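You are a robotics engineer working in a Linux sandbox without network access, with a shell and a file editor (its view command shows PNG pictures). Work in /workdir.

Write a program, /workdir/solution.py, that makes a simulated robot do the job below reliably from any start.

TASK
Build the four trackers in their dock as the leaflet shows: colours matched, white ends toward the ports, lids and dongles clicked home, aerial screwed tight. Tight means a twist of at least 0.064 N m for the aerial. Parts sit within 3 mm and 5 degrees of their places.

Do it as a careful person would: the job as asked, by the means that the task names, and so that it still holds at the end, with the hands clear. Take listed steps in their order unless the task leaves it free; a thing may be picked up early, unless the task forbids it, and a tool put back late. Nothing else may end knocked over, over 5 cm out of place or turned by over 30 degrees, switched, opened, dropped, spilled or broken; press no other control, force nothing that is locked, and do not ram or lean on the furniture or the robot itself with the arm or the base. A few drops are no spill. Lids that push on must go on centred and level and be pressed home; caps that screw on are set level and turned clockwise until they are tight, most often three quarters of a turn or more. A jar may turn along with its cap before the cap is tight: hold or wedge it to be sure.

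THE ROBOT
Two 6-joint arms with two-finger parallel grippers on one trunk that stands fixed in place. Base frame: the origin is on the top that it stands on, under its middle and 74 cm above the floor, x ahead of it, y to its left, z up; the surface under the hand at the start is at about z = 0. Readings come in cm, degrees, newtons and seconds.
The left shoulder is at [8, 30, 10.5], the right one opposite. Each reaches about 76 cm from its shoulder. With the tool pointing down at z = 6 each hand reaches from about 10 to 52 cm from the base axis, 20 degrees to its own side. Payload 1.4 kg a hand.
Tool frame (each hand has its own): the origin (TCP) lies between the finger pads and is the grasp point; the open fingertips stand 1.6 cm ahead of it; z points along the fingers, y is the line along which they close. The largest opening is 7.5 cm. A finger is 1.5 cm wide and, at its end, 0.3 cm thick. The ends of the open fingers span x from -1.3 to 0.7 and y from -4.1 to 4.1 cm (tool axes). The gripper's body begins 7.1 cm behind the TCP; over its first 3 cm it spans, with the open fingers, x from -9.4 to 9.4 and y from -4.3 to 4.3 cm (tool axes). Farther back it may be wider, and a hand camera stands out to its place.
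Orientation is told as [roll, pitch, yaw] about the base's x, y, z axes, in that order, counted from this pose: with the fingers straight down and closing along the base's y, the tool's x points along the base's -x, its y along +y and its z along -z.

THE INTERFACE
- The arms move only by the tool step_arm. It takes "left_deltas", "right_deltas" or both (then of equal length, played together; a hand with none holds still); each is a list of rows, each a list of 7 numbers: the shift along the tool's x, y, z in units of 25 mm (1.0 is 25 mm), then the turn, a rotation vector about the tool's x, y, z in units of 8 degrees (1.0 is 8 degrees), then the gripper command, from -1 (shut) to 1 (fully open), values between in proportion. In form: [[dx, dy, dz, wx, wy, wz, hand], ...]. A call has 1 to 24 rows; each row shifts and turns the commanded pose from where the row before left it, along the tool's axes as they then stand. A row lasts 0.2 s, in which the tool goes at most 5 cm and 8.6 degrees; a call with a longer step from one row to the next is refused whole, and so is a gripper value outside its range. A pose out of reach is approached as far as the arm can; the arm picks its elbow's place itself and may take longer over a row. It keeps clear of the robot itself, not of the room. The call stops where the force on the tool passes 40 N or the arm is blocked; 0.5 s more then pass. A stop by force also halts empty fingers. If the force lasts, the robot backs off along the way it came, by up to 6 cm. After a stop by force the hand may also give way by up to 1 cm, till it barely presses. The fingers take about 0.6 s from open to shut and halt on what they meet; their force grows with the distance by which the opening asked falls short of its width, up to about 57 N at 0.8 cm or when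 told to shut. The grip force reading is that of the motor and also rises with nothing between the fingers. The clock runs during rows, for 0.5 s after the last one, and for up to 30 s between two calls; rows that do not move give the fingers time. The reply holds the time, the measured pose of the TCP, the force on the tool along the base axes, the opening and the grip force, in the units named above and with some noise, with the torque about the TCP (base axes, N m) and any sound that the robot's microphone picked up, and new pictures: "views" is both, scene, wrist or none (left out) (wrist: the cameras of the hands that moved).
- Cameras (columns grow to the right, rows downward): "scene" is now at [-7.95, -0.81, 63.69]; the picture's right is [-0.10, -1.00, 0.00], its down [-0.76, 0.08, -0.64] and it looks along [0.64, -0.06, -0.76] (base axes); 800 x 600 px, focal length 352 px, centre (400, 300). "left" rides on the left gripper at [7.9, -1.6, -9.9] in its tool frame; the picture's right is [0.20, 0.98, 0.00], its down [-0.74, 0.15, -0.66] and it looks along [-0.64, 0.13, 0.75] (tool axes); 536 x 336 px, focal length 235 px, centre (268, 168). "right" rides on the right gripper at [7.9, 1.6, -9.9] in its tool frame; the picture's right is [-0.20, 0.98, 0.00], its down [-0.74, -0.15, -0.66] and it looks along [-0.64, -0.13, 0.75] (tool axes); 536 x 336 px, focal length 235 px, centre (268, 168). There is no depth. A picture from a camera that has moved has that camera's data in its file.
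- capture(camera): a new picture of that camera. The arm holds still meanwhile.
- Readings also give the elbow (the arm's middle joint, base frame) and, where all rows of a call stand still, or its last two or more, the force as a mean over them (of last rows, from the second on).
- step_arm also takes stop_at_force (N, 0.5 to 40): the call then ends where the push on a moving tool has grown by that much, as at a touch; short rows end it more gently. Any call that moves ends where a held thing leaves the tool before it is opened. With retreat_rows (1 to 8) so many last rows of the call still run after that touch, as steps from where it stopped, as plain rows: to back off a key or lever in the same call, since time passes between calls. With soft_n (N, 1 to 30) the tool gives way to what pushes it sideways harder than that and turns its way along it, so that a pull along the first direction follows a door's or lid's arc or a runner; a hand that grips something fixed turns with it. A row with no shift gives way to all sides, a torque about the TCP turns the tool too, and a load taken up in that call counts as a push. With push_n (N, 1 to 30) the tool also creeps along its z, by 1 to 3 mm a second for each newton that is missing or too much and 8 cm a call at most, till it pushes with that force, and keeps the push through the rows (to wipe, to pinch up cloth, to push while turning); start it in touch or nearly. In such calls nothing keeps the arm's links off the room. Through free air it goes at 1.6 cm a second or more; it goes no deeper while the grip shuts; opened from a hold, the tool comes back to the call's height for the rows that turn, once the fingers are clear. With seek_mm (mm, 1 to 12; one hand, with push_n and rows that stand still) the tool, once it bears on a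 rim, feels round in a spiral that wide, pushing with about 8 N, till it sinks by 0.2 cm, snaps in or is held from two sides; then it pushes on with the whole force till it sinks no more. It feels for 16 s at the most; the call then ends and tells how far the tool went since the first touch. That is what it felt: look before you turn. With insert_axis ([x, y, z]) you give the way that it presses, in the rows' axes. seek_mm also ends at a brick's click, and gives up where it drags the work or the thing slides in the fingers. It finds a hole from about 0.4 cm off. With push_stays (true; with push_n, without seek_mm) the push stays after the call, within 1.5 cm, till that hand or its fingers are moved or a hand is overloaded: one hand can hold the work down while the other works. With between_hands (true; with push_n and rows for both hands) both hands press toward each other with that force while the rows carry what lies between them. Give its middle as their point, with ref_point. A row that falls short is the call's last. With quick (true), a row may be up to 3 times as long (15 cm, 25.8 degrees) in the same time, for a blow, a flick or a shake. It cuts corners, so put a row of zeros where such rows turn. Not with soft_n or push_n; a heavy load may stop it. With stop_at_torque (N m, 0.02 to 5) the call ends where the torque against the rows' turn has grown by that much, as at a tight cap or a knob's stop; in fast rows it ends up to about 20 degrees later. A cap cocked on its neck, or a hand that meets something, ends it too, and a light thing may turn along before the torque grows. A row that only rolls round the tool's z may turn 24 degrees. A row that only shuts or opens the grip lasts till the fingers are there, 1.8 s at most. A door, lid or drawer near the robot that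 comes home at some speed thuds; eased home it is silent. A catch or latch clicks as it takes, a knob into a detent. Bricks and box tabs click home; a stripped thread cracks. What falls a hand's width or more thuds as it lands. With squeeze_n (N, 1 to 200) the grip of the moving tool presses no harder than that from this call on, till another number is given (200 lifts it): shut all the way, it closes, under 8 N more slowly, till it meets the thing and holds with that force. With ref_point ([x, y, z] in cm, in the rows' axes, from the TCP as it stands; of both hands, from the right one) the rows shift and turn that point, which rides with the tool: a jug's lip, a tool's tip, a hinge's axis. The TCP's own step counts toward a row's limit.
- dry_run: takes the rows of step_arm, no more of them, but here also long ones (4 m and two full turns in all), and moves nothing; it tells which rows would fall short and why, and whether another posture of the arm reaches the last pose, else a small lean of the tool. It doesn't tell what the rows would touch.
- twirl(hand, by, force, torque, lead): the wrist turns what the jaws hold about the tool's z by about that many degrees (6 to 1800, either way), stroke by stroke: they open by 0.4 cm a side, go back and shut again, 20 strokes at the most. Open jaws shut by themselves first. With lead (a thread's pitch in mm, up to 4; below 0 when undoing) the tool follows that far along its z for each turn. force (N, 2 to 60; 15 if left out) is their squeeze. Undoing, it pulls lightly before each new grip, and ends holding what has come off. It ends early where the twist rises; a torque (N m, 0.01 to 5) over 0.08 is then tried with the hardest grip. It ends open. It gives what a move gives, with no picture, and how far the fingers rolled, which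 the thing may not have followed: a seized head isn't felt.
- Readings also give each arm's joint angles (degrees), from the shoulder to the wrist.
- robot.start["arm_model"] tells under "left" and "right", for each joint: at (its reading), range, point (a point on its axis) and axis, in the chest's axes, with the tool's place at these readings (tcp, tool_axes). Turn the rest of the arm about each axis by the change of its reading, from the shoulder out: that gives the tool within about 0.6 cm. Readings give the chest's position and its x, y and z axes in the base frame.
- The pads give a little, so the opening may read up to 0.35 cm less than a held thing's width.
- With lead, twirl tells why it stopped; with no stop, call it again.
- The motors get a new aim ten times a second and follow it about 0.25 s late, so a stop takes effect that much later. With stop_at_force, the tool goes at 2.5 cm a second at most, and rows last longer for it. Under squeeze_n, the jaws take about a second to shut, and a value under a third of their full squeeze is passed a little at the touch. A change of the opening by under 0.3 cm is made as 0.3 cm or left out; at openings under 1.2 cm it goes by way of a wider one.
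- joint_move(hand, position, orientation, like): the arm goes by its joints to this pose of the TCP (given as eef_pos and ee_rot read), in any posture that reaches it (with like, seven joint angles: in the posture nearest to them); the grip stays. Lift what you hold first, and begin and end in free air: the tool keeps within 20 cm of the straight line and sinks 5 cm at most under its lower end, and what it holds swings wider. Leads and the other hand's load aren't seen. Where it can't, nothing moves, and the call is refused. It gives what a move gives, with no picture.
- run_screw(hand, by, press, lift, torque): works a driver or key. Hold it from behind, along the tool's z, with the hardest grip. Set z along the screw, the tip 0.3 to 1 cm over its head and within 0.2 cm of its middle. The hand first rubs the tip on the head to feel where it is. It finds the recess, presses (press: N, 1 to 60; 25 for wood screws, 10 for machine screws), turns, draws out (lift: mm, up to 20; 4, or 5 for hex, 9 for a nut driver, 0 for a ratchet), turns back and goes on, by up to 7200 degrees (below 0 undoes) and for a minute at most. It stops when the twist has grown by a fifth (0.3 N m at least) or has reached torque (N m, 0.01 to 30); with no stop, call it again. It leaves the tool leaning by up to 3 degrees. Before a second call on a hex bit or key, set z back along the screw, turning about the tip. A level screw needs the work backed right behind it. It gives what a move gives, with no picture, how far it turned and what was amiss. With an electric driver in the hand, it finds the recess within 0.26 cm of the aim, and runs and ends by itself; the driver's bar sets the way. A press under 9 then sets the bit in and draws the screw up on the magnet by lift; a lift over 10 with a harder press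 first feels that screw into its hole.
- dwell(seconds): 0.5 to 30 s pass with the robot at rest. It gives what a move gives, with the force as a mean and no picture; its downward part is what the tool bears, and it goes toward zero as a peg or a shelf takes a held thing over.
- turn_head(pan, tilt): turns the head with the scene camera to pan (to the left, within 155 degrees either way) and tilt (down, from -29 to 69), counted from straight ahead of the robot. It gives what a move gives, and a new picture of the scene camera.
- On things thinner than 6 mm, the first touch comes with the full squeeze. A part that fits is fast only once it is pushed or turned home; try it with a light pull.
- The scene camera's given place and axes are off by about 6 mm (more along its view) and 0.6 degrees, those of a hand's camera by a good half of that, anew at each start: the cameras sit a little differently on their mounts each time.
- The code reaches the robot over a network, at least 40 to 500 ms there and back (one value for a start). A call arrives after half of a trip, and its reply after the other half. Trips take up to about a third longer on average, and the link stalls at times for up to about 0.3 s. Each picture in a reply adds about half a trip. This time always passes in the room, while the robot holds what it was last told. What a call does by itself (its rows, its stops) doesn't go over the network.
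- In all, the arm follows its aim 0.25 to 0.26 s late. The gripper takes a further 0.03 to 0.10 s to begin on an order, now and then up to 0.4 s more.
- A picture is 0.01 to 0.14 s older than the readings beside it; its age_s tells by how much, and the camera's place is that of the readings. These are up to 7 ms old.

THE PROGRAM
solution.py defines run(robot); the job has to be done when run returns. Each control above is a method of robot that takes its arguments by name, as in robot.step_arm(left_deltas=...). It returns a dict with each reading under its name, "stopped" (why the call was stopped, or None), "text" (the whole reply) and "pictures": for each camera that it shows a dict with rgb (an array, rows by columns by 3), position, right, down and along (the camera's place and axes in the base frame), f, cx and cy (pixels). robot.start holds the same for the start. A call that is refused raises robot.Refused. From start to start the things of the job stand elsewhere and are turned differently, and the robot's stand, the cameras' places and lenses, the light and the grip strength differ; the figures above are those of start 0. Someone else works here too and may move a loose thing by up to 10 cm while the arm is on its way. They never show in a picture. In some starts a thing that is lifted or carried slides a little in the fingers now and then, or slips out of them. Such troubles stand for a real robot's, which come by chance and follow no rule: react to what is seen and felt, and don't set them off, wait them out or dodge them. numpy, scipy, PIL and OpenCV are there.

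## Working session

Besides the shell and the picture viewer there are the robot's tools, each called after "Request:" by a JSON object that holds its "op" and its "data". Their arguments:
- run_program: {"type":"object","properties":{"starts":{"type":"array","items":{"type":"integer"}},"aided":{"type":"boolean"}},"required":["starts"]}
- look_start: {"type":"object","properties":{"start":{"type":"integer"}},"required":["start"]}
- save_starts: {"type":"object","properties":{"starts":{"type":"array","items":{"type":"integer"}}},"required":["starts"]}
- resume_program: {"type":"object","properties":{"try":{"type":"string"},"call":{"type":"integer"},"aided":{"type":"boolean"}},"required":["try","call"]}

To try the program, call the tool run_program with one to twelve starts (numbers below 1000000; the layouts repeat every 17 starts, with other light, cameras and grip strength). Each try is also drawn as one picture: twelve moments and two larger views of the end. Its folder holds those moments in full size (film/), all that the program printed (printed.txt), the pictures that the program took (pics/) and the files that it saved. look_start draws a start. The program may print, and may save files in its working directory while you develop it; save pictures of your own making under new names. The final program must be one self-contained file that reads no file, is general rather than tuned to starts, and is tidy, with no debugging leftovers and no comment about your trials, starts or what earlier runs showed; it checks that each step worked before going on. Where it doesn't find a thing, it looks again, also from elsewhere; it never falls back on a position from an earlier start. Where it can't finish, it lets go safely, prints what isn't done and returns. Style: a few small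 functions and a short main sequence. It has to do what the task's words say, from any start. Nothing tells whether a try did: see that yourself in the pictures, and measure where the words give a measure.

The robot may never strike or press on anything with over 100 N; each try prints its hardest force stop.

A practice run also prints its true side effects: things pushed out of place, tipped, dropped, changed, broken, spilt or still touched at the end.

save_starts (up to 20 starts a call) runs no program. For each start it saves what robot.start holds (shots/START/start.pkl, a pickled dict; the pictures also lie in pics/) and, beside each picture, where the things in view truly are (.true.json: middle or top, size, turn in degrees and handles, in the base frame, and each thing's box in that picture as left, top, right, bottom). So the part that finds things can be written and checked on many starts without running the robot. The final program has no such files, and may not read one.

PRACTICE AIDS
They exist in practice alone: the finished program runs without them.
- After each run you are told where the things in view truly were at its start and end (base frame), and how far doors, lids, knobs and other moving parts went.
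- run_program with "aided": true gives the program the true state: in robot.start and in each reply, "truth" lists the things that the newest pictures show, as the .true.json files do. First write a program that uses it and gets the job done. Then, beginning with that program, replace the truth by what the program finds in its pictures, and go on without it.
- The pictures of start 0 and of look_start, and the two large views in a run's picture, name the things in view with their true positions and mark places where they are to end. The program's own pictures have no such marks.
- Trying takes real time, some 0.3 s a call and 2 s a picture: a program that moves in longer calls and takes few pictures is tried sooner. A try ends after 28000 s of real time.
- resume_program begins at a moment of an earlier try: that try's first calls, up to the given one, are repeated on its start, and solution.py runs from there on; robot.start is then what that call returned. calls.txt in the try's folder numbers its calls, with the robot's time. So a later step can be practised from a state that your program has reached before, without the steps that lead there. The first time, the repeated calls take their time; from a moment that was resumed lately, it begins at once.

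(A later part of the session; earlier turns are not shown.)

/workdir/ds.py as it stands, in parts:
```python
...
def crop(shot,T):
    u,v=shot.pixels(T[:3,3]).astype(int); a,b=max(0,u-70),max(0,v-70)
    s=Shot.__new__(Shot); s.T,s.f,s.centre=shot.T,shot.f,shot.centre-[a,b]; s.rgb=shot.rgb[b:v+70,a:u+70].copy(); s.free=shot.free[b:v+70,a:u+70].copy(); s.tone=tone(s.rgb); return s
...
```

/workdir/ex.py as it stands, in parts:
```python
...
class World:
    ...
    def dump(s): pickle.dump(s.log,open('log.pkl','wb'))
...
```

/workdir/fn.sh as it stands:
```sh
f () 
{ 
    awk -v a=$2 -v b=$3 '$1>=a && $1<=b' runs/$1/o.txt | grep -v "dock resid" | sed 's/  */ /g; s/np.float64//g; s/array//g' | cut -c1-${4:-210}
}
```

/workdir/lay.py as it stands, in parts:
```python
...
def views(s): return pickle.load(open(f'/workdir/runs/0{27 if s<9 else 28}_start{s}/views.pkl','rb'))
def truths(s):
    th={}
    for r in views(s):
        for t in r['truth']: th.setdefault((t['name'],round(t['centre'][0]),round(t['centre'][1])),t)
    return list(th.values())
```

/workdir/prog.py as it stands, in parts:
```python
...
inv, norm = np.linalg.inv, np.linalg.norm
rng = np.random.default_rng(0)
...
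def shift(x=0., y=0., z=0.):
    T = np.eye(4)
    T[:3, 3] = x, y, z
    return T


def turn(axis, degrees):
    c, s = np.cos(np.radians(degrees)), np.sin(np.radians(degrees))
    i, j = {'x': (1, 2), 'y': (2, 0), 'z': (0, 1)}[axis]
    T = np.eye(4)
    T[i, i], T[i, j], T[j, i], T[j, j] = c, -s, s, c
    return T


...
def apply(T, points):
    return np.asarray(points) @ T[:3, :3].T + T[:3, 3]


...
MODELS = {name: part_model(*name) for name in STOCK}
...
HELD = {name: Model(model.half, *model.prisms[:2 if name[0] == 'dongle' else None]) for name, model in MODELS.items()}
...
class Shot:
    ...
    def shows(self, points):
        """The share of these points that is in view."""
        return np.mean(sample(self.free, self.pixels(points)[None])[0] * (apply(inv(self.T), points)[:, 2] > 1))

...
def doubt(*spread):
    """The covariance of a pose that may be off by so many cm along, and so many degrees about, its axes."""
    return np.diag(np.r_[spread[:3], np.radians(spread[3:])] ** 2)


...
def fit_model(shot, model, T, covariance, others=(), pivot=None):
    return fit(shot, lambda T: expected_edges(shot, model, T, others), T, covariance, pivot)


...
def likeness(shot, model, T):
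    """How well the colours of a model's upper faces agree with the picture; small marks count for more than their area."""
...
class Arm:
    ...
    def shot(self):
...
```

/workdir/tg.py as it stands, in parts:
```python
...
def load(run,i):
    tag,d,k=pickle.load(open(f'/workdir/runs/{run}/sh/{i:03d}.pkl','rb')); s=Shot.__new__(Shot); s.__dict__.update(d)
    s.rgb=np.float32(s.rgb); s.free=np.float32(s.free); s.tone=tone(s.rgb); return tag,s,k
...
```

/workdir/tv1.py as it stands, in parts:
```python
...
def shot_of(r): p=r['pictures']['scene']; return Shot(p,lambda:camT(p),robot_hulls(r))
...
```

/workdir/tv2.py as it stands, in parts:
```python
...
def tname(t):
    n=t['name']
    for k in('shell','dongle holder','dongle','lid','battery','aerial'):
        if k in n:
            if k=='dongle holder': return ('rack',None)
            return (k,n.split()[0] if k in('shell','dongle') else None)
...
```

```bash
cd /workdir; cat dbg.py; cat res.sh; cat dev_solution.py; cat m.py
```

```text
"""development wrapper: logs what prog does to o.txt, keeps checkpoints and overlays"""
import sys,os,time,pickle,traceback,builtins
os.environ['OMP_NUM_THREADS']='1'
import prog
from prog import *
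np.set_printoptions(precision=2,suppress=True,linewidth=200)
OUT=open('o.txt','w',buffering=1); S={'n':0,'cell':None,'truth':[],'im':0,'depth':0,'pic':0,'t0':time.time()}
SKIP=('left_','right_','time','chest','head','left joints','right joints')
def say(*a): builtins.print('%4d %5.0f'%(S['n'],S['cell'].reply['time'] if S['cell'] else 0)+' '*S['depth'],*a,file=OUT)
def pr(*a): say('PRINT',*a); builtins.print(S['n'],*a)
prog.print=pr
def err(A,B):
    v=vector(inv(A)@B); return 'mm %s deg %s'%(np.round(v[:3]*10,1).tolist(),np.degrees(v[3:]).round(1).tolist())
def truth(name,T):
    L=[t for t in S['truth'] if name[0] in t['name'] and 'holder' not in t['name'] and (not name[1] or name[1] in t['name'])]
    return min(L,key=lambda t:norm(np.array(t['centre'])-T[:3,3]),default=None)
def tdock():
    d=[t for t in S['truth'] if 'dock' in t['name']]
    if d: S['dock']=shift(*d[0]['centre'][:2],2.5)@turn('z',d[0]['yaw'])
    return S.get('dock')
def vs(name,T):
    t=truth(name,T)
    return 'no truth' if t is None else 'true-est %s yaw %.0f/%.0f tilt %s'%(((np.array(t['centre'])-T[:3,3])*10).round(1).tolist(),t['yaw'],yaw_of(T),t['tilt'])
def indock(name,goal):
    D=tdock()
    if D is None: return 'no truth'
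    t=truth(name,D@goal)
    return 'no truth' if t is None else 'TRUE off %s yaw %.0f tilt %s'%(((apply(inv(D),t['centre'])-goal[:3,3])*10).round(1).tolist(),(t['yaw']-yaw_of(D@goal)+180)%360-180,t['tilt'])
def overlay(shot,items,tag,crop=True):
    im=np.uint8(np.clip(shot.rgb*170*(.6+.4*shot.free[...,None]),0,255)); sc=2
    im=cv2.resize(im,None,fx=sc,fy=sc,interpolation=cv2.INTER_CUBIC)
    for k,(m,T) in enumerate(items):
        try: P=expected_edges(shot,m,T,[])[0]
        except Exception: continue
        for u,v in (shot.pixels(P)+.5)*sc-.5: cv2.circle(im,(int(round(u)),int(round(v))),1,[(255,0,255),(0,255,255)][k>0],-1)
    S['im']+=1; cv2.putText(im,'%d %s'%(S['im'],tag),(8,26),0,.9,(0,0,255),2); os.makedirs('ov',exist_ok=True)
    cv2.imwrite('ov/%03d.jpg'%S['im'],im[...,::-1],[1,80]); return 'im%d'%S['im']
def keep(tag,shot,**k):
    cam=shot.camera; shot.camera=None; os.makedirs('sh',exist_ok=True)
    d=dict(shot.__dict__); d['rgb']=np.float16(d['rgb']); d['free']=np.uint8(d['free']); del d['tone']
    pickle.dump((tag,d,k),open('sh/%03d.pkl'%(S['im']),'wb')); shot.camera=cam
def wrap(owner,name,before=None,after=None):
    f=getattr(owner,name)
    def g(*a,**k):
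        x=before(*a,**k) if before else None; S['depth']+=1
        try: r=f(*a,**k)
        except Trouble as e:
            S['depth']-=1; say('!!',name,e); raise
        except Exception as e:
            S['depth']-=1; say('!! BUG',name,traceback.format_exc()[-700:] if not getattr(e,'told',0) else ''); e.told=1; raise
        S['depth']-=1
        if after: after(r,x,*a,**k)
        return r
    setattr(owner,name,g)
def a_call(r,x,c,control,**k):
    S['n']+=1; S['cell']=c
    if r.get('truth'): S['truth']=r['truth']
    t=[l for l in r['text'].split('\n') if not l.startswith(SKIP+('stops so far',))]
    if (t and control!='turn_head' and any('picture' not in l for l in t)) or r['stopped']: say('>',control,r['stopped'],t,{h:r[h+'_force'] for h in SIDE if h+'_deltas' in k})
wrap(Cell,'call',None,a_call)
def b_sd(c,shot,others=()): return c.belief.copy(),getattr(c,'dock',None)
def a_sd(r,x,c,shot,others=()):
    if r is None: say('dock not seen',overlay(shot,[(DOCK,c.dock)],'nodock')); keep('dock',shot,dock=c.dock)
    elif VERB: say('dock resid',err(c.dock,r),'step %.2f'%norm(c.belief-x[0]))
wrap(Cell,'sight_dock',b_sd,a_sd)
def a_survey(r,x,c,*a,**k):
    D=tdock(); say('survey',len(c.loose),'dock',err(D,c.dock) if D is not None else '', ' '.join('%s%s:%.2f'%((t.name[1] or '')[:1],t.kind[:3],t.quality) for t in c.loose))
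wrap(Cell,'survey',None,a_survey)
wrap(Cell,'calibrate',lambda c,a:say('calibrate',a.name),lambda r,x,c,a:say('calibrated',(c.belief*UNKNOWN)[9:].reshape(2,18)[int(a.side<0)]))
def names(c): return ' '.join('%s%s:%.2f'%((t.name[1] or '')[:1],t.kind[:3],t.quality) for t in c.loose)
wrap(Cell,'explore',lambda c:say('explore; lacks',[n for n in STOCK if c.lacks(n,SURE)]),lambda r,x,c:say('explored',len(c.loose),names(c)))
def a_notice(r,x,c,shot,reach):
    if reach<50:
        say('notice',overlay(shot,[(t.model,t.T) for t in c.loose if norm(t.T[:3,3]-shot.T[:3,3])<reach],'notice'),'gone',[(t.name,t.T[:2,3].round()) for t in x if all(norm(t.T[:3,3]-u.T[:3,3])>2 or t.name!=u.name for u in c.loose)],'new',[(t.name,t.T[:2,3].round(),round(t.quality,2)) for t in c.loose if all(norm(t.T[:3,3]-u.T[:3,3])>2 or t.name!=u.name for u in x)])
wrap(Cell,'notice',lambda c,*a:list(c.loose),a_notice)
wrap(prog,'wander',lambda *a:time.time(),lambda r,x,*a:say('wander %.1fs'%(time.time()-x),np.round(r).tolist()))
def a_plan(m,x,c,things,place): say('plan %.1fs'%(time.time()-x),m.arm.name,m.thing.name,m.thing.T[:3,3].round(1),'q%.2f'%m.thing.quality,'yaw',m.grasp.yaw,'tilt',m.grasp.tilt,m.final.tilt,'cost %.1f'%m.cost,'ASIDE' if m.aside else '','SLANT %s'%err(m.final.T,m.grasp.T) if m.aside and apart(m.final.T,m.grasp.T)[1]>.1 else '',m.goal[:2,3],'up %s->%s'%(m.thing.T[2,:3].round(1),m.goal[2,:3].round(1)) if m.aside else '')
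wrap(prog,'plan',lambda *a:time.time(),a_plan)
def a_str(T,x,c,arm,thing,grasp): say('straddle moved',err(thing.T,T),vs(thing.name,T),'landed',err(T@grasp.T,arm.tool()))
wrap(prog,'straddle',None,a_str)
def a_rec(r,x,shot,name,T,cov,others=(),margin=0):
    who=sys._getframe(2).f_code.co_name.replace('look_closely','straddle')
    if who=='straddle':
        say(who,'q%.2f'%r.quality,err(T,r.T),overlay(shot,[(r.model,r.T)],who))
        if KEEP: keep(who,shot,name=name,T=T,cov=cov,others=[(next((n for n in MODELS if MODELS[n] is m),'dock'),X) for m,X in others],truth=S['truth'])
wrap(prog,'recognise',None,a_rec)
wrap(prog,'take',None,lambda r,x,c,m:say('took w %.2f of %.2f'%(m.arm.read('width'),m.grasp.width),m.arm.read('grip_force')))
def a_refit(r,x,c,arm,shot,D,guesses,enough=.45):
    who=sys._getframe(2).f_code.co_name; T=arm.tool()@arm.held.T; t=truth(arm.held.name,T); TD=tdock()
    rel='' if t is None or TD is None else 'true-est in dock %s tilt %s/%.0f'%(((apply(inv(TD),t['centre'])-apply(inv(D),T[:3,3]))*10).round(1).tolist(),t['tilt'],np.degrees(np.arccos(T[2,2].clip(-1,1))))
    say(who,'%.2f'%r,'LOW' if r<=.45 else '',err(x,arm.held.T),rel,overlay(shot,[(arm.held.model,T),(DOCK,D)],who),'held %s tilt %.0f'%(arm.held.T[:3,3],tilt_of(arm.held.T)) if who=='gauge' else '')
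    if KEEP: keep(who,shot,name=arm.held.name,held=x,tool=arm.tool(),dock=D,fitted=[(t.name,t.T) for t in c.fitted],guesses=guesses,truth=S['truth'])
wrap(prog,'refit',lambda c,arm,*a:arm.held.T,a_refit)
wrap(prog,'sight'); wrap(prog,'gauge'); wrap(prog,'stand_up'); wrap(prog,'approach')
wrap(Arm,'touch_down',lambda a:S['n'],lambda r,x,a:say('touch',r,S['n']-x))
wrap(prog,'feel_in',None,lambda r,x,c,arm,place,lag:say('feel_in',r,err(place,arm.tool()@arm.held.T)))
wrap(prog,'click_home',lambda c,a,p:S['n'],lambda r,x,c,arm,place:say('click',r,S['n']-x-1,err(place,arm.tool()@arm.held.T)))
def a_seated(r,x,c,shot,name,goal):
    say('INSPECT',name,'ok' if r else 'ASTRAY','agreed %.2f'%S['fit'][1],err(S['fit0'],S['fit'][0]),indock(name,goal),overlay(shot,[(MODELS[name],S['fit'][0])],'seated'))
    if KEEP: keep('seated',shot,name=name,T=S['fit0'],fitted=[(t.name,t.T) for t in c.assembly()],dock=c.dock)
wrap(prog,'seated',None,a_seated)
def a_fm(r,x,shot,m,T,*a,**k): S['fit'],S['fit0']=r,T
wrap(prog,'fit_model',None,a_fm)
def mname(m): return next((n for n in MODELS if MODELS[n] is m),'dock')
def a_sp(r,x,*a): S['sp']=r
wrap(prog,'search_pose',None,a_sp)
def a_fallen(r,x,shots,scene,name,near):
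    T=r.T if r else S['sp'][0]; ids=[]
    for s in shots:
        ids.append(overlay(s,[(MODELS[name],T)],'fallen')); keep('fallen',s,name=name,near=near,scene=[(mname(m),X) for m,X in scene],truth=S['truth'],n=S['n'])
    say('FALLEN %.1fs'%(time.time()-x),name,'merit %.2f'%S['sp'][1],'NONE' if not r else 'perched' if r.perched else 'table',T[:3,3],'up',T[2,:3],'from',(T[:2,3]-near[:2]).round(),vs(name,T),*ids)
wrap(prog,'fallen',lambda *a:time.time(),a_fallen)
SAB={'p':0,'todo':0,'rng':np.random.default_rng(1),'kinds':list(SEATS),'done':set()}
real_call=Cell.call
def sabotage(c,control,**k):
    arm=next((a for a in c.arms if a.name+'_deltas' in k and a.held),None); who={f.name for f in traceback.extract_stack()}; R=SAB['rng']
    if arm and SAB['todo'] and arm.opening==0 and who&{'travel','hover','rise'} and 'recover' not in who:
        rows=k[arm.name+'_deltas']
        if len(rows)>3 and R.random()<(.15 if 'take' in who else .6 if 'travel' in who else .4):
            SAB['todo']-=1; n=R.integers(len(rows)//3,len(rows)-1); op=min(1,(arm.read('width')+1.5)/3.75-1)
            rows=(rows[:n]+[r[:6]+[op] for r in rows[n:n+2]])[-22:]+[[0]*6+[op]]*2; real_call(c,control,**{arm.name+'_deltas':rows}); say('SABOTAGE',arm.held.name,(arm.tool()@arm.held.T)[:3,3])
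            arm.anchor(); r=real_call(c,control,**{arm.name+'_deltas':[[0]*6+[-1]]}); c.reply=dict(r,stopped='x',text='the held thing left the tool'); return c.reply
    return real_call(c,control,**k)
Cell.call=sabotage
wrap(prog,'set_down',lambda c,a,T:say('set down',T[:3,3]))
wrap(prog,'plan_slide',lambda c,j:time.time(),lambda r,x,c,j:say('SLIDE plan %.0fs'%(time.time()-x),'awk %.1f'%awkwardness(c,j[:1]),r and (r[0].name,r[1][:3,3],r[2],r[3])))
wrap(prog,'make_room',lambda c,j:(c.slid,c.dock,tdock()),lambda r,x,c,j:c.slid!=x[0] and say('SLID est',err(x[1],c.dock),'true',err(x[2],tdock()) if x[2] is not None else ''))
wrap(Cell,'audit',None,lambda r,x,c:say('AUDIT pending',pending(c)))
wrap(prog,'recover',lambda c:say('recover'))
wrap(prog,'tighten',lambda c:say('tighten'))
def b_land(a,T,*k): S['land']=T,[]; return S['n']
def a_play(r,x,a,*k,**o):
    if S.get('land'): S['land'][1].append('%.1f/%.1f/%.0fN'%(10*(a.tool()@TIP-S['land'][0]@TIP)[2,3],10*(a.tool(a.command)@TIP-S['land'][0]@TIP)[2,3],a.read('force')[2]))
def a_land(r,x,a,T,lag=None): say('land',r,S['n']-x-1,'open %.1f'%a.opening,err(T,a.tool()),'z/cmd',*S.pop('land')[1])
wrap(Arm,'play',None,a_play); wrap(Arm,'land',b_land,a_land)
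wrap(Arm,'anchor',lambda a:say('anchor: tool off command',err(a.tool(a.command),a.tool()),'lean %.1f'%np.degrees(np.arccos(-a.tool()[2,2]))))
def state(c):
    d={k:v for k,v in c.__dict__.items() if k not in('robot','reply','arms','loose','fitted','focus','distrusted')}
    return d,[{k:v for k,v in a.__dict__.items() if k!='cell'} for a in c.arms],[[(t.name,t.T,t.quality,t.perched) for t in L] for L in(c.loose,c.fitted)],S['n']
def b_install(c,name,place):
    say('=== install',name,place[0,3],'real %.0fs'%(time.time()-S['t0'])); os.makedirs('ck',exist_ok=True); pickle.dump(state(c),open('ck/%d.pkl'%S['n'],'wb'))
    if STOP and STOP(c,name): raise SystemExit
    key=(name,place[0,3])
    if key not in SAB['done'] and name[0] in SAB['kinds']: SAB['done'].add(key); SAB['todo']=int(SAB['rng'].random()<SAB['p'])
wrap(prog,'install',b_install)
def restore(robot,path):
    d,arms,(loose,fitted),S['n']=pickle.load(open(path,'rb')); c=Cell.__new__(Cell); c.__dict__.update(d,robot=robot,reply=robot.start,arms=[],loose=[Thing(*t[:3]) for t in loose],fitted=[Thing(*t[:3]) for t in fitted],focus=None,distrusted=[],visited=[],slid=d.get('slid',False))
    for t,u in zip(c.loose,loose): t.perched=len(u)>3 and u[3]
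    for a in arms:
        x=Arm.__new__(Arm); x.__dict__.update(a,cell=c,balls=hand_balls(a['name'])); c.arms.append(x)
    S['cell']=c; return c
VERB,KEEP,STOP=False,False,None
def main(robot,resume=None,first=None):
    try:
        if resume:
            c=restore(robot,resume); prog.get_ready=lambda cell:None; C=prog.Cell
            class Fake(C):
                def __new__(k,r): return c
            prog.Cell=Fake; c.tight=bool(c.fitted)
            if first: first(c)
        prog.run(robot)
    except SystemExit: pass
    except Exception: pr(traceback.format_exc()[-900:])
    say('END real %.0fs'%(time.time()-S['t0'])); builtins.print('calls',S['n'],'fitted',len(S['cell'].fitted),'real %.0fs'%(time.time()-S['t0']))
#!/bin/bash
# res.sh run call [stop-condition]
cat > /workdir/solution.py <<EOT
import sys
sys.path.insert(0, '/workdir')
import dbg
dbg.VERB, dbg.KEEP = True, True
dbg.STOP=lambda c,n: ${3:-False}
def run(robot):
    dbg.main(robot,'/workdir/runs/$1/ck/$2.pkl')
EOT
import sys
sys.path.insert(0, '/workdir')
import dbg
dbg.VERB, dbg.KEEP = True, True
def run(robot):
    dbg.main(robot)
import sys,cv2,numpy as np
"""m.py run cols scale ids... -> v/a.png"""
run,cols,sc=sys.argv[1],int(sys.argv[2]),float(sys.argv[3]); import glob
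d=glob.glob(f'/workdir/runs/{run}*')[0]
ims=[cv2.resize(cv2.imread(f'{d}/ov/{int(i):03d}.jpg'),None,fx=sc,fy=sc,interpolation=cv2.INTER_AREA) for i in sys.argv[4:]]
from vis import save
save([i[...,::-1] for i in ims],'/workdir/v/a.png',cols)
```

```bash
cd /workdir; export OMP_NUM_THREADS=1; python3 m.py 059_start248 2 0.6 118 119 133 134; . ./fn.sh; f 059_start248 400 680 150 | grep -v "notice\|sight 0\.[6-9]\|land True\|explore" | head -70
```

```text
 400 1248 survey 5 dock mm [3.5, -2.5, 0.0] deg [0.0, 0.0, -0.1] gdon:0.94 rac:0.82 ydon:0.79 rdon:0.76 bdon:0.60
 400 1248 === install ('dongle', 'blue') 10.5 real 808s
 400 1248 plan 0.3s right ('dongle', 'blue') [ 8.1 -47.7 0.6] q0.60 yaw 90 tilt 66 -16 cost 8.3 [10.5 4.4] 
 401 1256 plan 0.3s right ('dongle', 'blue') [ 7.7 -47.7 0.6] q0.66 yaw 270 tilt -66 -8 cost 7.1 [10.5 4.4] 
 403 1264 plan 0.2s right ('dongle', 'blue') [ 7.5 -47.6 0.6] q0.62 yaw 270 tilt -66 -16 cost 6.2 [10.5 4.4] 
 404 1271 plan 0.2s right ('dongle', 'blue') [ 8.1 -47.7 0.6] q0.62 yaw 90 tilt 66 -16 cost 7.2 [10.5 4.4] 
 405 1274 plan 0.2s right ('dongle', 'blue') [ 7.7 -47.7 0.6] q0.66 yaw 270 tilt -66 -8 cost 5.6 [10.5 4.4] 
 413 1297 survey 5 dock mm [3.5, -2.4, 0.0] deg [0.0, 0.0, -0.1] rac:0.82 ydon:0.79 rdon:0.76 gdon:0.75 bdon:0.40
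 414 1305 plan 0.2s right ('dongle', 'blue') [ 7. -47.3 0.6] q0.65 yaw 270 tilt -66 0 cost 7.3 [10.5 4.4] 
 415 1309 plan 0.4s right ('dongle', 'blue') [ 8.1 -47.8 0.6] q0.67 yaw 90 tilt 66 0 cost 6.5 [10.5 4.4] 
 416 1312 plan 0.2s right ('dongle', 'blue') [ 7.7 -47.8 0.6] q0.67 yaw 270 tilt -66 -16 cost 7.6 [10.5 4.4] 
 417 1314 !! approach it is never where it was seen
 417 1314 !! install it is never where it was seen
 417 1314 PRINT Trying again: it is never where it was seen.
 417 1314 recover
 425 1337 dock not seen im169
 425 1337 dock not seen im170
 425 1337 FALLEN 5.1s ('dongle', 'blue') merit 0.08 NONE [ 6.1 -35.35 0.58] up [0. 1. 0.] from [-2. 12.] true-est [17.0, -117.5, 0.2] yaw 60/-173 tilt
 431 1359 survey 5 dock mm [3.5, -2.3, 0.0] deg [0.0, 0.0, -0.2] rac:0.82 ydon:0.79 rdon:0.76 gdon:0.73 bdon:0.56
 431 1359 === install ('dongle', 'blue') 10.5 real 879s
 431 1359 plan 0.4s right ('dongle', 'blue') [ 8. -47.7 0.6] q0.56 yaw 90 tilt 66 -8 cost 5.5 [10.5 4.4] 
 432 1368 plan 0.4s right ('dongle', 'blue') [ 7.7 -47.7 0.6] q0.66 yaw 270 tilt -66 -8 cost 4.9 [10.5 4.4] 
 433 1371 plan 0.2s right ('dongle', 'blue') [ 8.1 -47.7 0.6] q0.60 yaw 90 tilt 66 -8 cost 9.7 [10.5 4.4] 
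 434 1373 plan 0.2s right ('dongle', 'blue') [ 7.7 -47.6 0.6] q0.68 yaw 270 tilt -66 -16 cost 7.7 [10.5 4.4] 
 436 1380 plan 0.3s right ('dongle', 'blue') [ 7.4 -47.2 0.6] q0.66 yaw 270 tilt -66 -8 cost 7.2 [10.5 4.4] 
 437 1386 plan 0.3s right ('dongle', 'blue') [ 8.2 -47.8 0.6] q0.66 yaw 90 tilt 66 0 cost 6.7 [10.5 4.4] 
 438 1389 plan 0.3s right ('dongle', 'blue') [ 7.8 -47.8 0.5] q0.65 yaw 270 tilt -66 -8 cost 6.3 [10.5 4.4] 
 446 1412 survey 5 dock mm [3.4, -2.2, 0.0] deg [0.0, 0.0, -0.2] rac:0.81 ydon:0.79 gdon:0.77 rdon:0.76 bdon:0.31
 447 1420 plan 0.2s right ('dongle', 'blue') [ 7.1 -47.2 0.6] q0.74 yaw 270 tilt -66 -8 cost 6.7 [10.5 4.4] 
 449 1425 straddle q0.62 mm [-0.8, -0.3, 0.1] deg [0.0, 0.0, -0.0] im185
 455 1431 straddle moved mm [-0.8, -0.3, 0.1] deg [0.0, 0.0, -0.0] true-est [6.7, 1.0, 0.6] yaw 60/60 tilt 90 landed mm [1.3, 0.2, -1.0] deg [-0.8, 1.
 457 1434 took w 1.70 of 1.78 40.4
 474 1463 touch True 5
 475 1464 gauge 0.76 mm [-0.5, -13.6, 7.6] deg [-58.8, -0.0, 0.1] true-est in dock [-0.8, -0.3, -0.0] tilt 0/3 im186 held [ 0.08 -0.05 3.11] tilt -6
 478 1473 sight 1.00 mm [0.1, -0.1, 0.0] deg [-0.1, -0.1, 0.0] true-est in dock [0.7, 1.5, -0.1] tilt 0/1 im188 
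 479 1476 sight 1.00 mm [0.0, -0.1, -0.0] deg [-0.2, -0.0, -0.0] true-est in dock [0.0, 1.4, 0.2] tilt 1/0 im189 
 481 1487 feel_in True mm [-0.2, 2.1, 6.0] deg [0.2, -0.1, 0.2]
 482 1488 > step_arm None ['heard: snap'] {'right': [1.3, 0.2, 12.0]}
 483 1490 click True 1 mm [0.4, 2.0, -0.3] deg [0.0, -0.0, -0.1]
 486 1493 INSPECT ('dongle', 'blue') ok agreed 0.97 mm [0.2, 0.5, -0.9] deg [-0.4, 0.3, -0.4] TRUE off [-0.1, -0.5, -0.0] yaw 0 tilt 0 im190
 486 1493 === install ('dongle', 'green') 3.5 real 968s
 486 1493 plan 0.3s right ('dongle', 'green') [ 27.4 -50.9 0.6] q0.77 yaw 270 tilt -66 0 cost 4.7 [3.5 4.4] 
 488 1501 plan 0.3s right ('dongle', 'green') [ 27.6 -51. 0.6] q0.58 yaw 270 tilt -66 0 cost 5.0 [3.5 4.4] 
 497 1528 survey 4 dock mm [3.8, -2.4, 0.0] deg [0.0, 0.0, -0.2] rac:0.80 ydon:0.79 rdon:0.76 gdon:0.42
 502 1553 plan 0.3s right ('dongle', 'green') [ 27.8 -51.1 0.7] q0.73 yaw 270 tilt -66 0 cost 4.9 [3.5 4.4] 
 510 1575 survey 4 dock mm [3.7, -2.3, 0.0] deg [0.0, 0.0, -0.3] rac:0.80 ydon:0.79 rdon:0.76 gdon:0.43
 511 1582 plan 0.3s right ('dongle', 'green') [ 27.5 -51.3 0.7] q0.55 yaw 270 tilt -66 0 cost 4.8 [3.5 4.4] 
 521 1616 survey 4 dock mm [3.7, -2.2, 0.0] deg [0.0, 0.0, -0.3] ydon:0.87 rac:0.80 rdon:0.76 gdon:0.43
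 522 1623 plan 0.2s right ('dongle', 'green') [ 27.6 -51.1 0.7] q0.84 yaw 270 tilt -66 0 cost 4.8 [3.5 4.4] 
 524 1628 straddle q0.35 mm [-0.5, 0.0, -0.7] deg [-0.0, 0.1, 0.0] im205
 530 1634 straddle moved mm [-0.5, 0.0, -0.7] deg [-0.0, 0.1, 0.0] true-est [5.4, 0.8, -0.1] yaw -30/-30 tilt 90 landed mm [1.1, -1.0, -1.1] deg [0.4,
 532 1637 took w 1.68 of 1.78 41.3
 551 1664 touch True 5
 552 1665 gauge 0.60 mm [0.4, -14.7, 8.8] deg [-67.5, -0.1, 0.1] true-est in dock [1.3, 0.9, -0.0] tilt 3/4 im206 held [0.03 0.04 3.17] tilt 3
 554 1670 sight 0.53 mm [-0.0, 0.5, -0.2] deg [0.7, 0.0, 0.0] true-est in dock [0.7, 1.1, -0.3] tilt 2/0 im207 
 556 1676 sight 0.59 mm [-0.0, 0.0, -0.0] deg [0.0, 0.0, 0.1] true-est in dock [1.6, 1.6, 0.6] tilt 2/0 im209 
 558 1687 feel_in True mm [1.7, 0.6, 6.3] deg [-0.0, -1.1, -0.1]
 559 1688 > step_arm None ['heard: snap'] {'right': [0.6, -0.7, 13.7]}
 560 1690 click True 1 mm [1.7, 1.9, 0.8] deg [0.1, -1.2, -0.5]
 563 1693 INSPECT ('dongle', 'green') ok agreed 0.74 mm [0.1, 0.5, -0.3] deg [-0.3, 0.1, -0.0] TRUE off [0.7, -0.1, -0.0] yaw 0 tilt 0 im210
 563 1693 === install ('dongle', 'yellow') -3.5 real 1098s
 563 1693 plan 1.1s right ('dongle', 'yellow') [ 52.2 -57.4 0.5] q0.87 yaw 180 tilt -16 -16 cost 8.3 ASIDE [27. -3.] up [-0. 1. 0.]->[0. 1. 0.]
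 564 1698 plan 1.2s right ('dongle', 'yellow') [ 52.9 -57.9 0.6] q0.77 yaw 180 tilt -24 -24 cost 10.6 ASIDE [27. -3.] up [-0. 1. 0.]->[0. 1. 0.]
 566 1703 straddle q0.51 mm [0.5, 0.5, 0.7] deg [-0.0, 0.1, 0.0] im213
 570 1708 straddle moved mm [0.5, 0.5, 0.7] deg [-0.0, 0.1, 0.0] true-est [0.7, 10.6, -0.5] yaw -28/-28 tilt 90 landed mm [-1.0, -0.8, -0.3] deg [0.1,
 572 1710 took w 4.30 of 4.40 40.8
 572 1710 set down [27. -3. 0.59]
 578 1723 plan 0.2s right ('dongle', 'yellow') [27. -3. 0.6] q1.00 yaw 90 tilt 66 0 cost 5.0 [-3.5 4.4] 
 580 1729 straddle q0.50 mm [-0.3, -0.3, 0.8] deg [-0.0, -0.3, -0.0] im215
 581 1732 straddle moved mm [-0.3, -0.3, 0.8] deg [-0.0, -0.3, -0.0] true-est [0.4, 3.5, 0.9] yaw -1/-1 tilt 90 landed mm [-0.9, 0.1, 0.8] deg [0.1, 0
```

View /workdir/v/a.png

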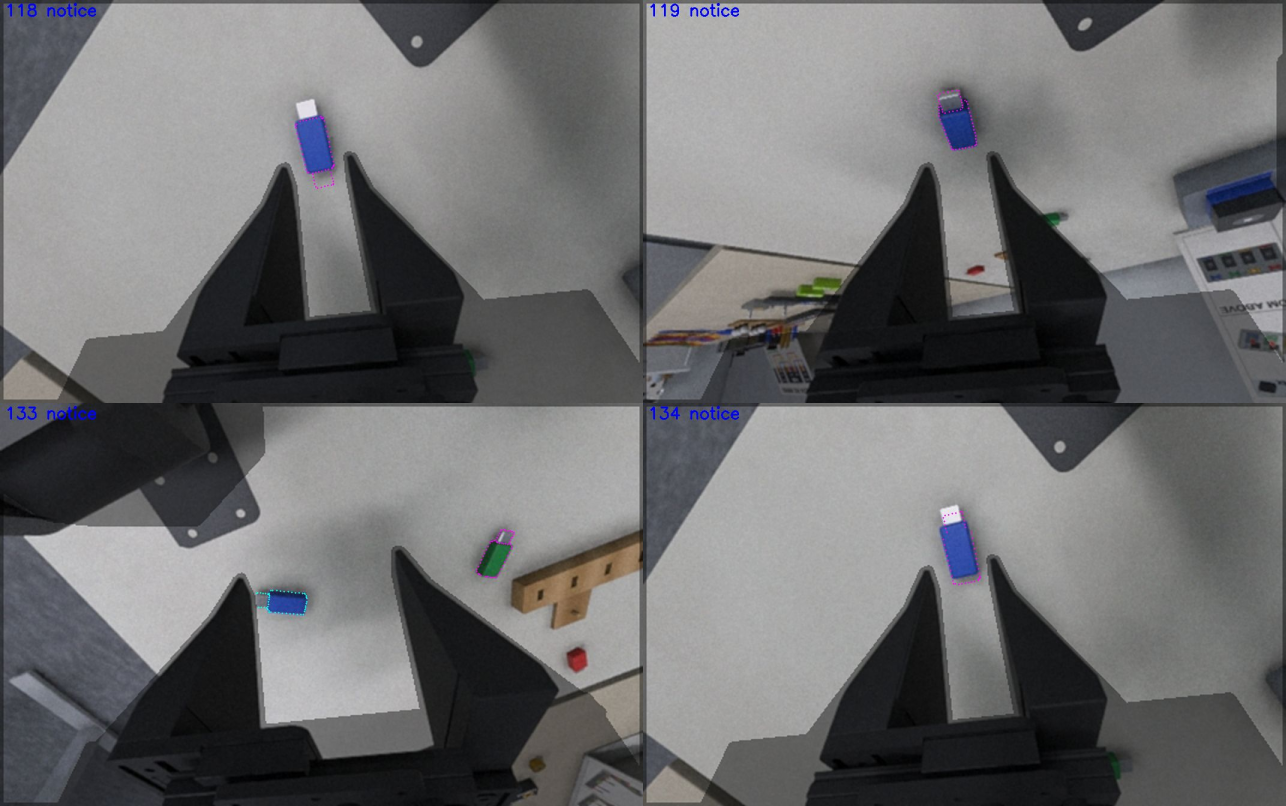

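```bash
cd /workdir; ls t*.py; ls runs | tail -40 | tr '\n' ' '; du -sh runs; df -h . | tail -1; cat t32.py
```

```text
t1.py
t10.py
t11.py
t12.py
t13.py
t14.py
t15.py
t16.py
t17.py
t18.py
t19.py
t2.py
t20.py
t21.py
t22.py
t23.py
t24.py
t25.py
t26.py
t27.py
t28.py
t29.py
t3.py
t30.py
t31.py
t32.py
t4.py
t5.py
t6.py
t7.py
t8.py
t9.py
tb.py
tb2.py
tb3.py
tc.py
td1.py
td2.py
td3.py
tg.py
tp1.py
tp2.py
tp3.py
tp4.py
tv1.py
tv2.py
tv3.py
tv4.py
tv5.py
tv6.py
tw1.py
tw2.py
tw3.py
tw4.py
045_start222 046_start223 046_start224 046_start225 046_start234 047_start234 048_start234 049_start234 050_start234 051_start234 052_start221 052_start222 052_start226 052_start227 052_start228 052_start229 053_start222 054_start228 055_start230 055_start231 055_start232 055_start233 055_start234 055_start235 055_start236 055_start237 056_start235 057_start238 057_start239 057_start240 057_start241 057_start242 057_start245 058_start240 059_start243 059_start244 059_start246 059_start247 059_start248 059_start249 15G	runs
/dev/vda        252G   18G   64G  22% /
from tg import *
import glob,re
G=[]
for d in sorted(sum((glob.glob('runs/%s*/o.txt'%p) for p in ('055','057','059')),[])):
    run=d.split('/')[1]; touch=False
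    for l in open(d):
        m=re.search(r' gauge (\S+).*true-est in dock (\[.*?\]) tilt (\S+)/(\S+) im(\d+)',l)
        if m and touch:
            tag,s,k=load(run,int(m[5])); td=[t for t in k['truth'] if 'dock' in t['name']]; tr=[t for t in k['truth'] if 'dongle' in t['name'] and k['name'][1] in t['name']]
            if td and tr and abs(float(m[3])-float(m[4]))<4:
                c=apply(k['dock']@inv(shift(*td[0]['centre'][:2],2.5)@turn('z',td[0]['yaw'])),tr[0]['centre']); G.append((s,k,c,float(m[3])))
        touch=' touch True' in l or (touch and 'dock resid' in l)
print(len(G))
for dz in map(float,sys.argv[1:]):
    R=[]
    for s,k,c,tl in G:
        m=HELD[k['name']]; oth=[(DOCK,k['dock'])]+[(MODELS[n],k['dock']@T) for n,T in k['fitted']]; s2=s.keyed(HUES[k['name'][1]])
        gs=sorted(k['guesses'],key=lambda g:abs(np.degrees(np.arccos(g[0][2,2].clip(-1,1)))-tl))[:3]
        F=[fit_model(s2,m,shift(z=dz)@T,sp,oth,shift(z=dz)@pv)[:2] for T,sp,pv,h in gs]; T,a=max(F,key=lambda f:f[1]-.02*abs(np.degrees(np.arccos(f[0][2,2].clip(-1,1)))-tl))
        x=unit(k['tool'][:3,0]*[1,1,0]); R.append((tilt_of(inv(k['tool'])@T),10*(c-T[:3,3])@x,np.degrees(np.arccos(T[2,2].clip(-1,1)))-tl,a,len(expected_edges(s2,m,T,oth)[0]),np.degrees(np.arcsin(T[:3,2]@x))))
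    R=np.array(R); print(dz)
    for sel in (R[:,0]<-12,(R[:,0]>=-12)&(R[:,0]<-4),abs(R[:,0])<=4,R[:,0]>4): print('  ',sel.sum(),R[sel].mean(0).round(2),R[sel].std(0).round(2))
```

```bash
cd /workdir; export OMP_NUM_THREADS=1; cat tg.py | head -20; cat tw4.py; cat ds.py; cat tv6.py
```

```text
import sys,pickle
from prog import *
import prog
from vis import save
np.set_printoptions(precision=2,suppress=True,linewidth=200)
def load(run,i):
    tag,d,k=pickle.load(open(f'/workdir/runs/{run}/sh/{i:03d}.pkl','rb')); s=Shot.__new__(Shot); s.__dict__.update(d)
    s.rgb=np.float32(s.rgb); s.free=np.float32(s.free); s.tone=tone(s.rgb); return tag,s,k
def show(s,items,sc=6,half=45):
    c=s.pixels(items[0][1][:3,3]); x0,y0=np.clip((c-half).astype(int),0,None)
    im=cv2.resize(np.uint8(np.clip(s.rgb*170*(.7+.3*s.free[...,None]),0,255))[y0:y0+2*half,x0:x0+2*half],None,fx=sc,fy=sc,interpolation=cv2.INTER_CUBIC)
    for m,T in items:
        for u,v in (s.pixels(expected_edges(s,m,T,[])[0])-[x0,y0]+.5)*sc-.5: cv2.circle(im,(int(round(u)),int(round(v))),2,(255,0,255),-1)
    return im
if __name__=='__main__':
    tag,s,k=load(sys.argv[1],int(sys.argv[2])); m=MODELS[k['name']]; D=k['dock']; oth=[(DOCK,D)]+[(MODELS[n],D@T) for n,T in k['fitted']]; ims=[]
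    for T,sp,pv in k['guesses']:
        F,a,_=fit_model(s,m,T,sp,oth,pv); print('%.0f -> %.0f agreed %.2f moved %.2f'%(tilt_of(inv(k['tool'])@T),tilt_of(inv(k['tool'])@F),a,apart(F,T)[0]),(inv(k['tool'])@F)[:3,3]); ims.append(show(s,[(m,F)],4))
    save(ims,'v/a.png',4)
from tw1 import *
import time
for part in('dongle','battery','shell'):
    for kind in('head','start','near'):
        I=[i for i,d in enumerate(D) if d[0]==kind and d[4][0]==part]; t=time.time()
        r=np.array([(lambda c:c[0]-c[1:].max())(merits(D[i][2],MODELS[D[i][4]],[D[i][3]@tw for tw in twins(part)])) for i in I])
        print(' ',part,kind,len(r),'margin',np.sort(r)[:8],np.median(r).round(2),np.array(I)[np.argsort(r)[:4]],'%.3f'%((time.time()-t)/len(I)))
"""data set of small crops with true poses, for the which-way-round test"""
from tb import *
from tv2 import tname
import json,os
def handmask(p,h,w=3.9):
    Tl=camT(p)@inv(MOUNT[h])
    hand=[(FINGER[part]+[0,y,0])*[1,s_,1] for y in (w,) for s_ in (-1,1) for part in ([0,1,2,4,5,6],[2,3,5,6])]+[[[x,y,z] for x,z in ((1,-6.5),(0,-14)) for y in (-6.5,6.5)]]
    return [apply(Tl,x) for x in hand]
def crop(shot,T):
    u,v=shot.pixels(T[:3,3]).astype(int); a,b=max(0,u-70),max(0,v-70)
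    s=Shot.__new__(Shot); s.T,s.f,s.centre=shot.T,shot.f,shot.centre-[a,b]; s.rgb=shot.rgb[b:v+70,a:u+70].copy(); s.free=shot.free[b:v+70,a:u+70].copy(); s.tone=tone(s.rgb); return s
def add(out,kind,tag,shot,th,far,dt):
    for t in th:
        n=tname(t)
        if not n or n[0] not in('dongle','battery','shell') or t['centre'][2]>1.05 or (n[0]=='dongle' and t['centre'][2]>.65): continue
        T=shift(*t['centre'])@turn('z',t['yaw'])@(turn('x',90) if n[0]=='dongle' else np.eye(4))
        if norm(shot.T[:3,3]-T[:3,3])<far and shot.shows(apply(T,MODELS[n].points))>.8:
            T2,a,_=fit_model(shot,MODELS[n],T,dt)
            if a>.5 and likeness(shot,MODELS[n],T2)>.3: out.append((kind,tag,crop(shot,T2),T2,n))
if __name__=='__main__':
    out=[]
    for s in range(17):
        V=views(s); th=truths(s)
        for i in(4,5,6): add(out,'head',s,shot_of(V[i]),th,115,doubt(.7,.7,.15,1,1,3))
    for d in sorted(glob.glob('shots/*/start.pkl')):
        r=pickle.load(open(d,'rb'))
        for h in SIDE:
            p=r['pictures'][h]; t=json.load(open(os.path.dirname(d)+f'/pics/000_{h}.true.json')); t=t if isinstance(t,list) else t['things']
            add(out,'start',d.split('/')[1],Shot(p,lambda p=p:camT(p),handmask(p,h)),t,34,doubt(1.2,1.2,.3,2,2,4))
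    for f in sorted(glob.glob('runs/*/sh/*.pkl')):
        tag,s,k=load(f)
        if tag in('straddle','notice') or tag=='sight' and rng.random()<.3: add(out,'near',f[5:],s,k['truth'],30,doubt(.4,.4,.15,1,1,2))
    pickle.dump(out,open('v/ds.pkl','wb'))
    from collections import Counter; print(Counter((o[0],o[4][0]) for o in out))
"""replays head surveys offline with the real Cell code: tv6.py [layouts | run folder first-picture]"""
import sys,json,time,glob
from PIL import Image
from tp1 import *
from tv2 import tname,draw
from lay import views,truths
from vis import save
import prog
def pic(f):
    j=json.load(open(f[:-4]+'.json')); return dict(rgb=np.array(Image.open(f).convert('RGB')),**{k:np.array(v) if isinstance(v,list) else v for k,v in j.items()})
class RCell(Cell):
    distrusted=[]
    def __init__(c,pics):
        c.pics,c.k=pics,0; c.arms=[FArm(c,n) for n in SIDE]; c.setbacks=0; c.shots=[]
        c.loose,c.fitted,c.origin,c.leaflet=[],[],None,None; c.belief,c.variance,c.head=np.zeros(45),np.eye(45),np.eye(4)
    def call(c,control,**k): c.k+=1; return {'pictures':{'scene':c.pics[(c.k-1)%len(c.pics)]}}
    def head_shot(c,*a): c.shots.append(Cell.head_shot(c,*a)); return c.shots[-1]
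def report(c,th):
    msg,used=[],set()
    for t in th:
        n=tname(t)
        if not n: continue
        k=min([k for k in c.loose if k.name==n],key=lambda k:norm(k.T[:2,3]-t['centre'][:2]),default=None)
        if k is None or norm(k.T[:2,3]-t['centre'][:2])>3.5: msg.append('MISS %s %s'%(n,t['centre'][:2])); continue
        used.add(id(k)); z=k.T[:3,2]
        e=(yaw_of(k.T)-t['yaw']+180)%360-180 if n[0]!='dongle' else (np.degrees(np.arctan2(z[1],z[0]))+90-t['yaw']+180)%360-180
        if n[0]=='lid': e=(e+90)%180-90
        if abs(e)>12 and n[0]!='aerial' or (n[0]!='dongle' and z[2]<.9): msg.append('yaw %s %.0f q%.2f'%(n,e,k.quality))
    for n in STOCK:
        m=sum(k.name==n for k in c.loose)-STOCK[n]
        if m: msg.append('%+d %s %s'%(m,n,[(*k.T[:2,3].round().tolist(),round(float(k.quality),2)) for k in c.loose if k.name==n and id(k) not in used]))
    return 'minq %.2f'%min(k.quality for k in c.loose),msg
if __name__=='__main__':
    if len(sys.argv)>1 and not sys.argv[1].isdigit():
        F=[f for f in sorted(glob.glob(f'runs/{sys.argv[1]}/pics/*scene.png'))[1:]][:int(sys.argv[2])*5]; c=RCell([pic(f) for f in F])
        for i in range(len(F)//5):
            c.survey(); print(*['%s%s:%.2f'%((t.name[1] or '')[:1],t.kind[:3],t.quality) for t in c.loose])
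    else:
      for s in list(map(int,sys.argv[1:])) or range(17):
        V=views(s); c=RCell([V[i]['pictures']['scene'] for i in (5,4,6,3,7)]); t0=time.time()
        c.survey(); a=report(c,truths(s)); t1=time.time(); c.survey(); b=report(c,truths(s))
        print(s,'%.0f %.0f s'%(t1-t0,time.time()-t1),*a,*(b if b[1]!=a[1] else []),flush=True)
```

```bash
cd /workdir; export OMP_NUM_THREADS=1; cat > ds2.py <<'EOF'
"""crops of lying dongles with true poses"""
from tg import *
import glob,json,os
from ds import crop,handmask,views,truths,shot_of,camT,tname
def add(out,kind,tag,shot,th,far,dt):
    for t in th:
        n=tname(t)
        if not n or n[0]!='dongle' or t['centre'][2]>.65: continue
        T=shift(*t['centre'])@turn('z',t['yaw'])@turn('x',90)
        if norm(shot.T[:3,3]-T[:3,3])<far and shot.shows(apply(T,MODELS[n].points))>.8:
            T2,a,_=fit_model(shot,HELD[n],T,dt)
            if a>.5 and likeness(shot,HELD[n],T2)>.4: out.append((kind,tag,crop(shot,T2),T2,n))
out=[]
for s in range(17):
    V=views(s); th=truths(s)
    for i in(4,5,6): add(out,'head',s,shot_of(V[i]),th,115,doubt(.7,.7,.15,1,1,3))
for f in sorted(glob.glob('runs/0[45]*/sh/*.pkl')):
    try: tag,s,k=load(f.split('/')[1],int(f[-7:-4]))
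    except Exception as e: continue
    if 'truth' in k and (tag in('straddle','fallen') or tag=='sight' and rng.random()<.15): add(out,'own' if tag=='straddle' and k['name'][0]=='dongle' else 'near',f[5:],s,k['truth'],30,doubt(.5,.5,.15,1,1,2))
pickle.dump(out,open('v/ds2.pkl','wb'))
from collections import Counter; print(Counter(o[0] for o in out))
EOF
time python3 ds2.py
```

```text
Counter({'near': 327, 'own': 211, 'head': 125})
real	0m48.771s
user	0m40.338s
sys	0m2.940s
```

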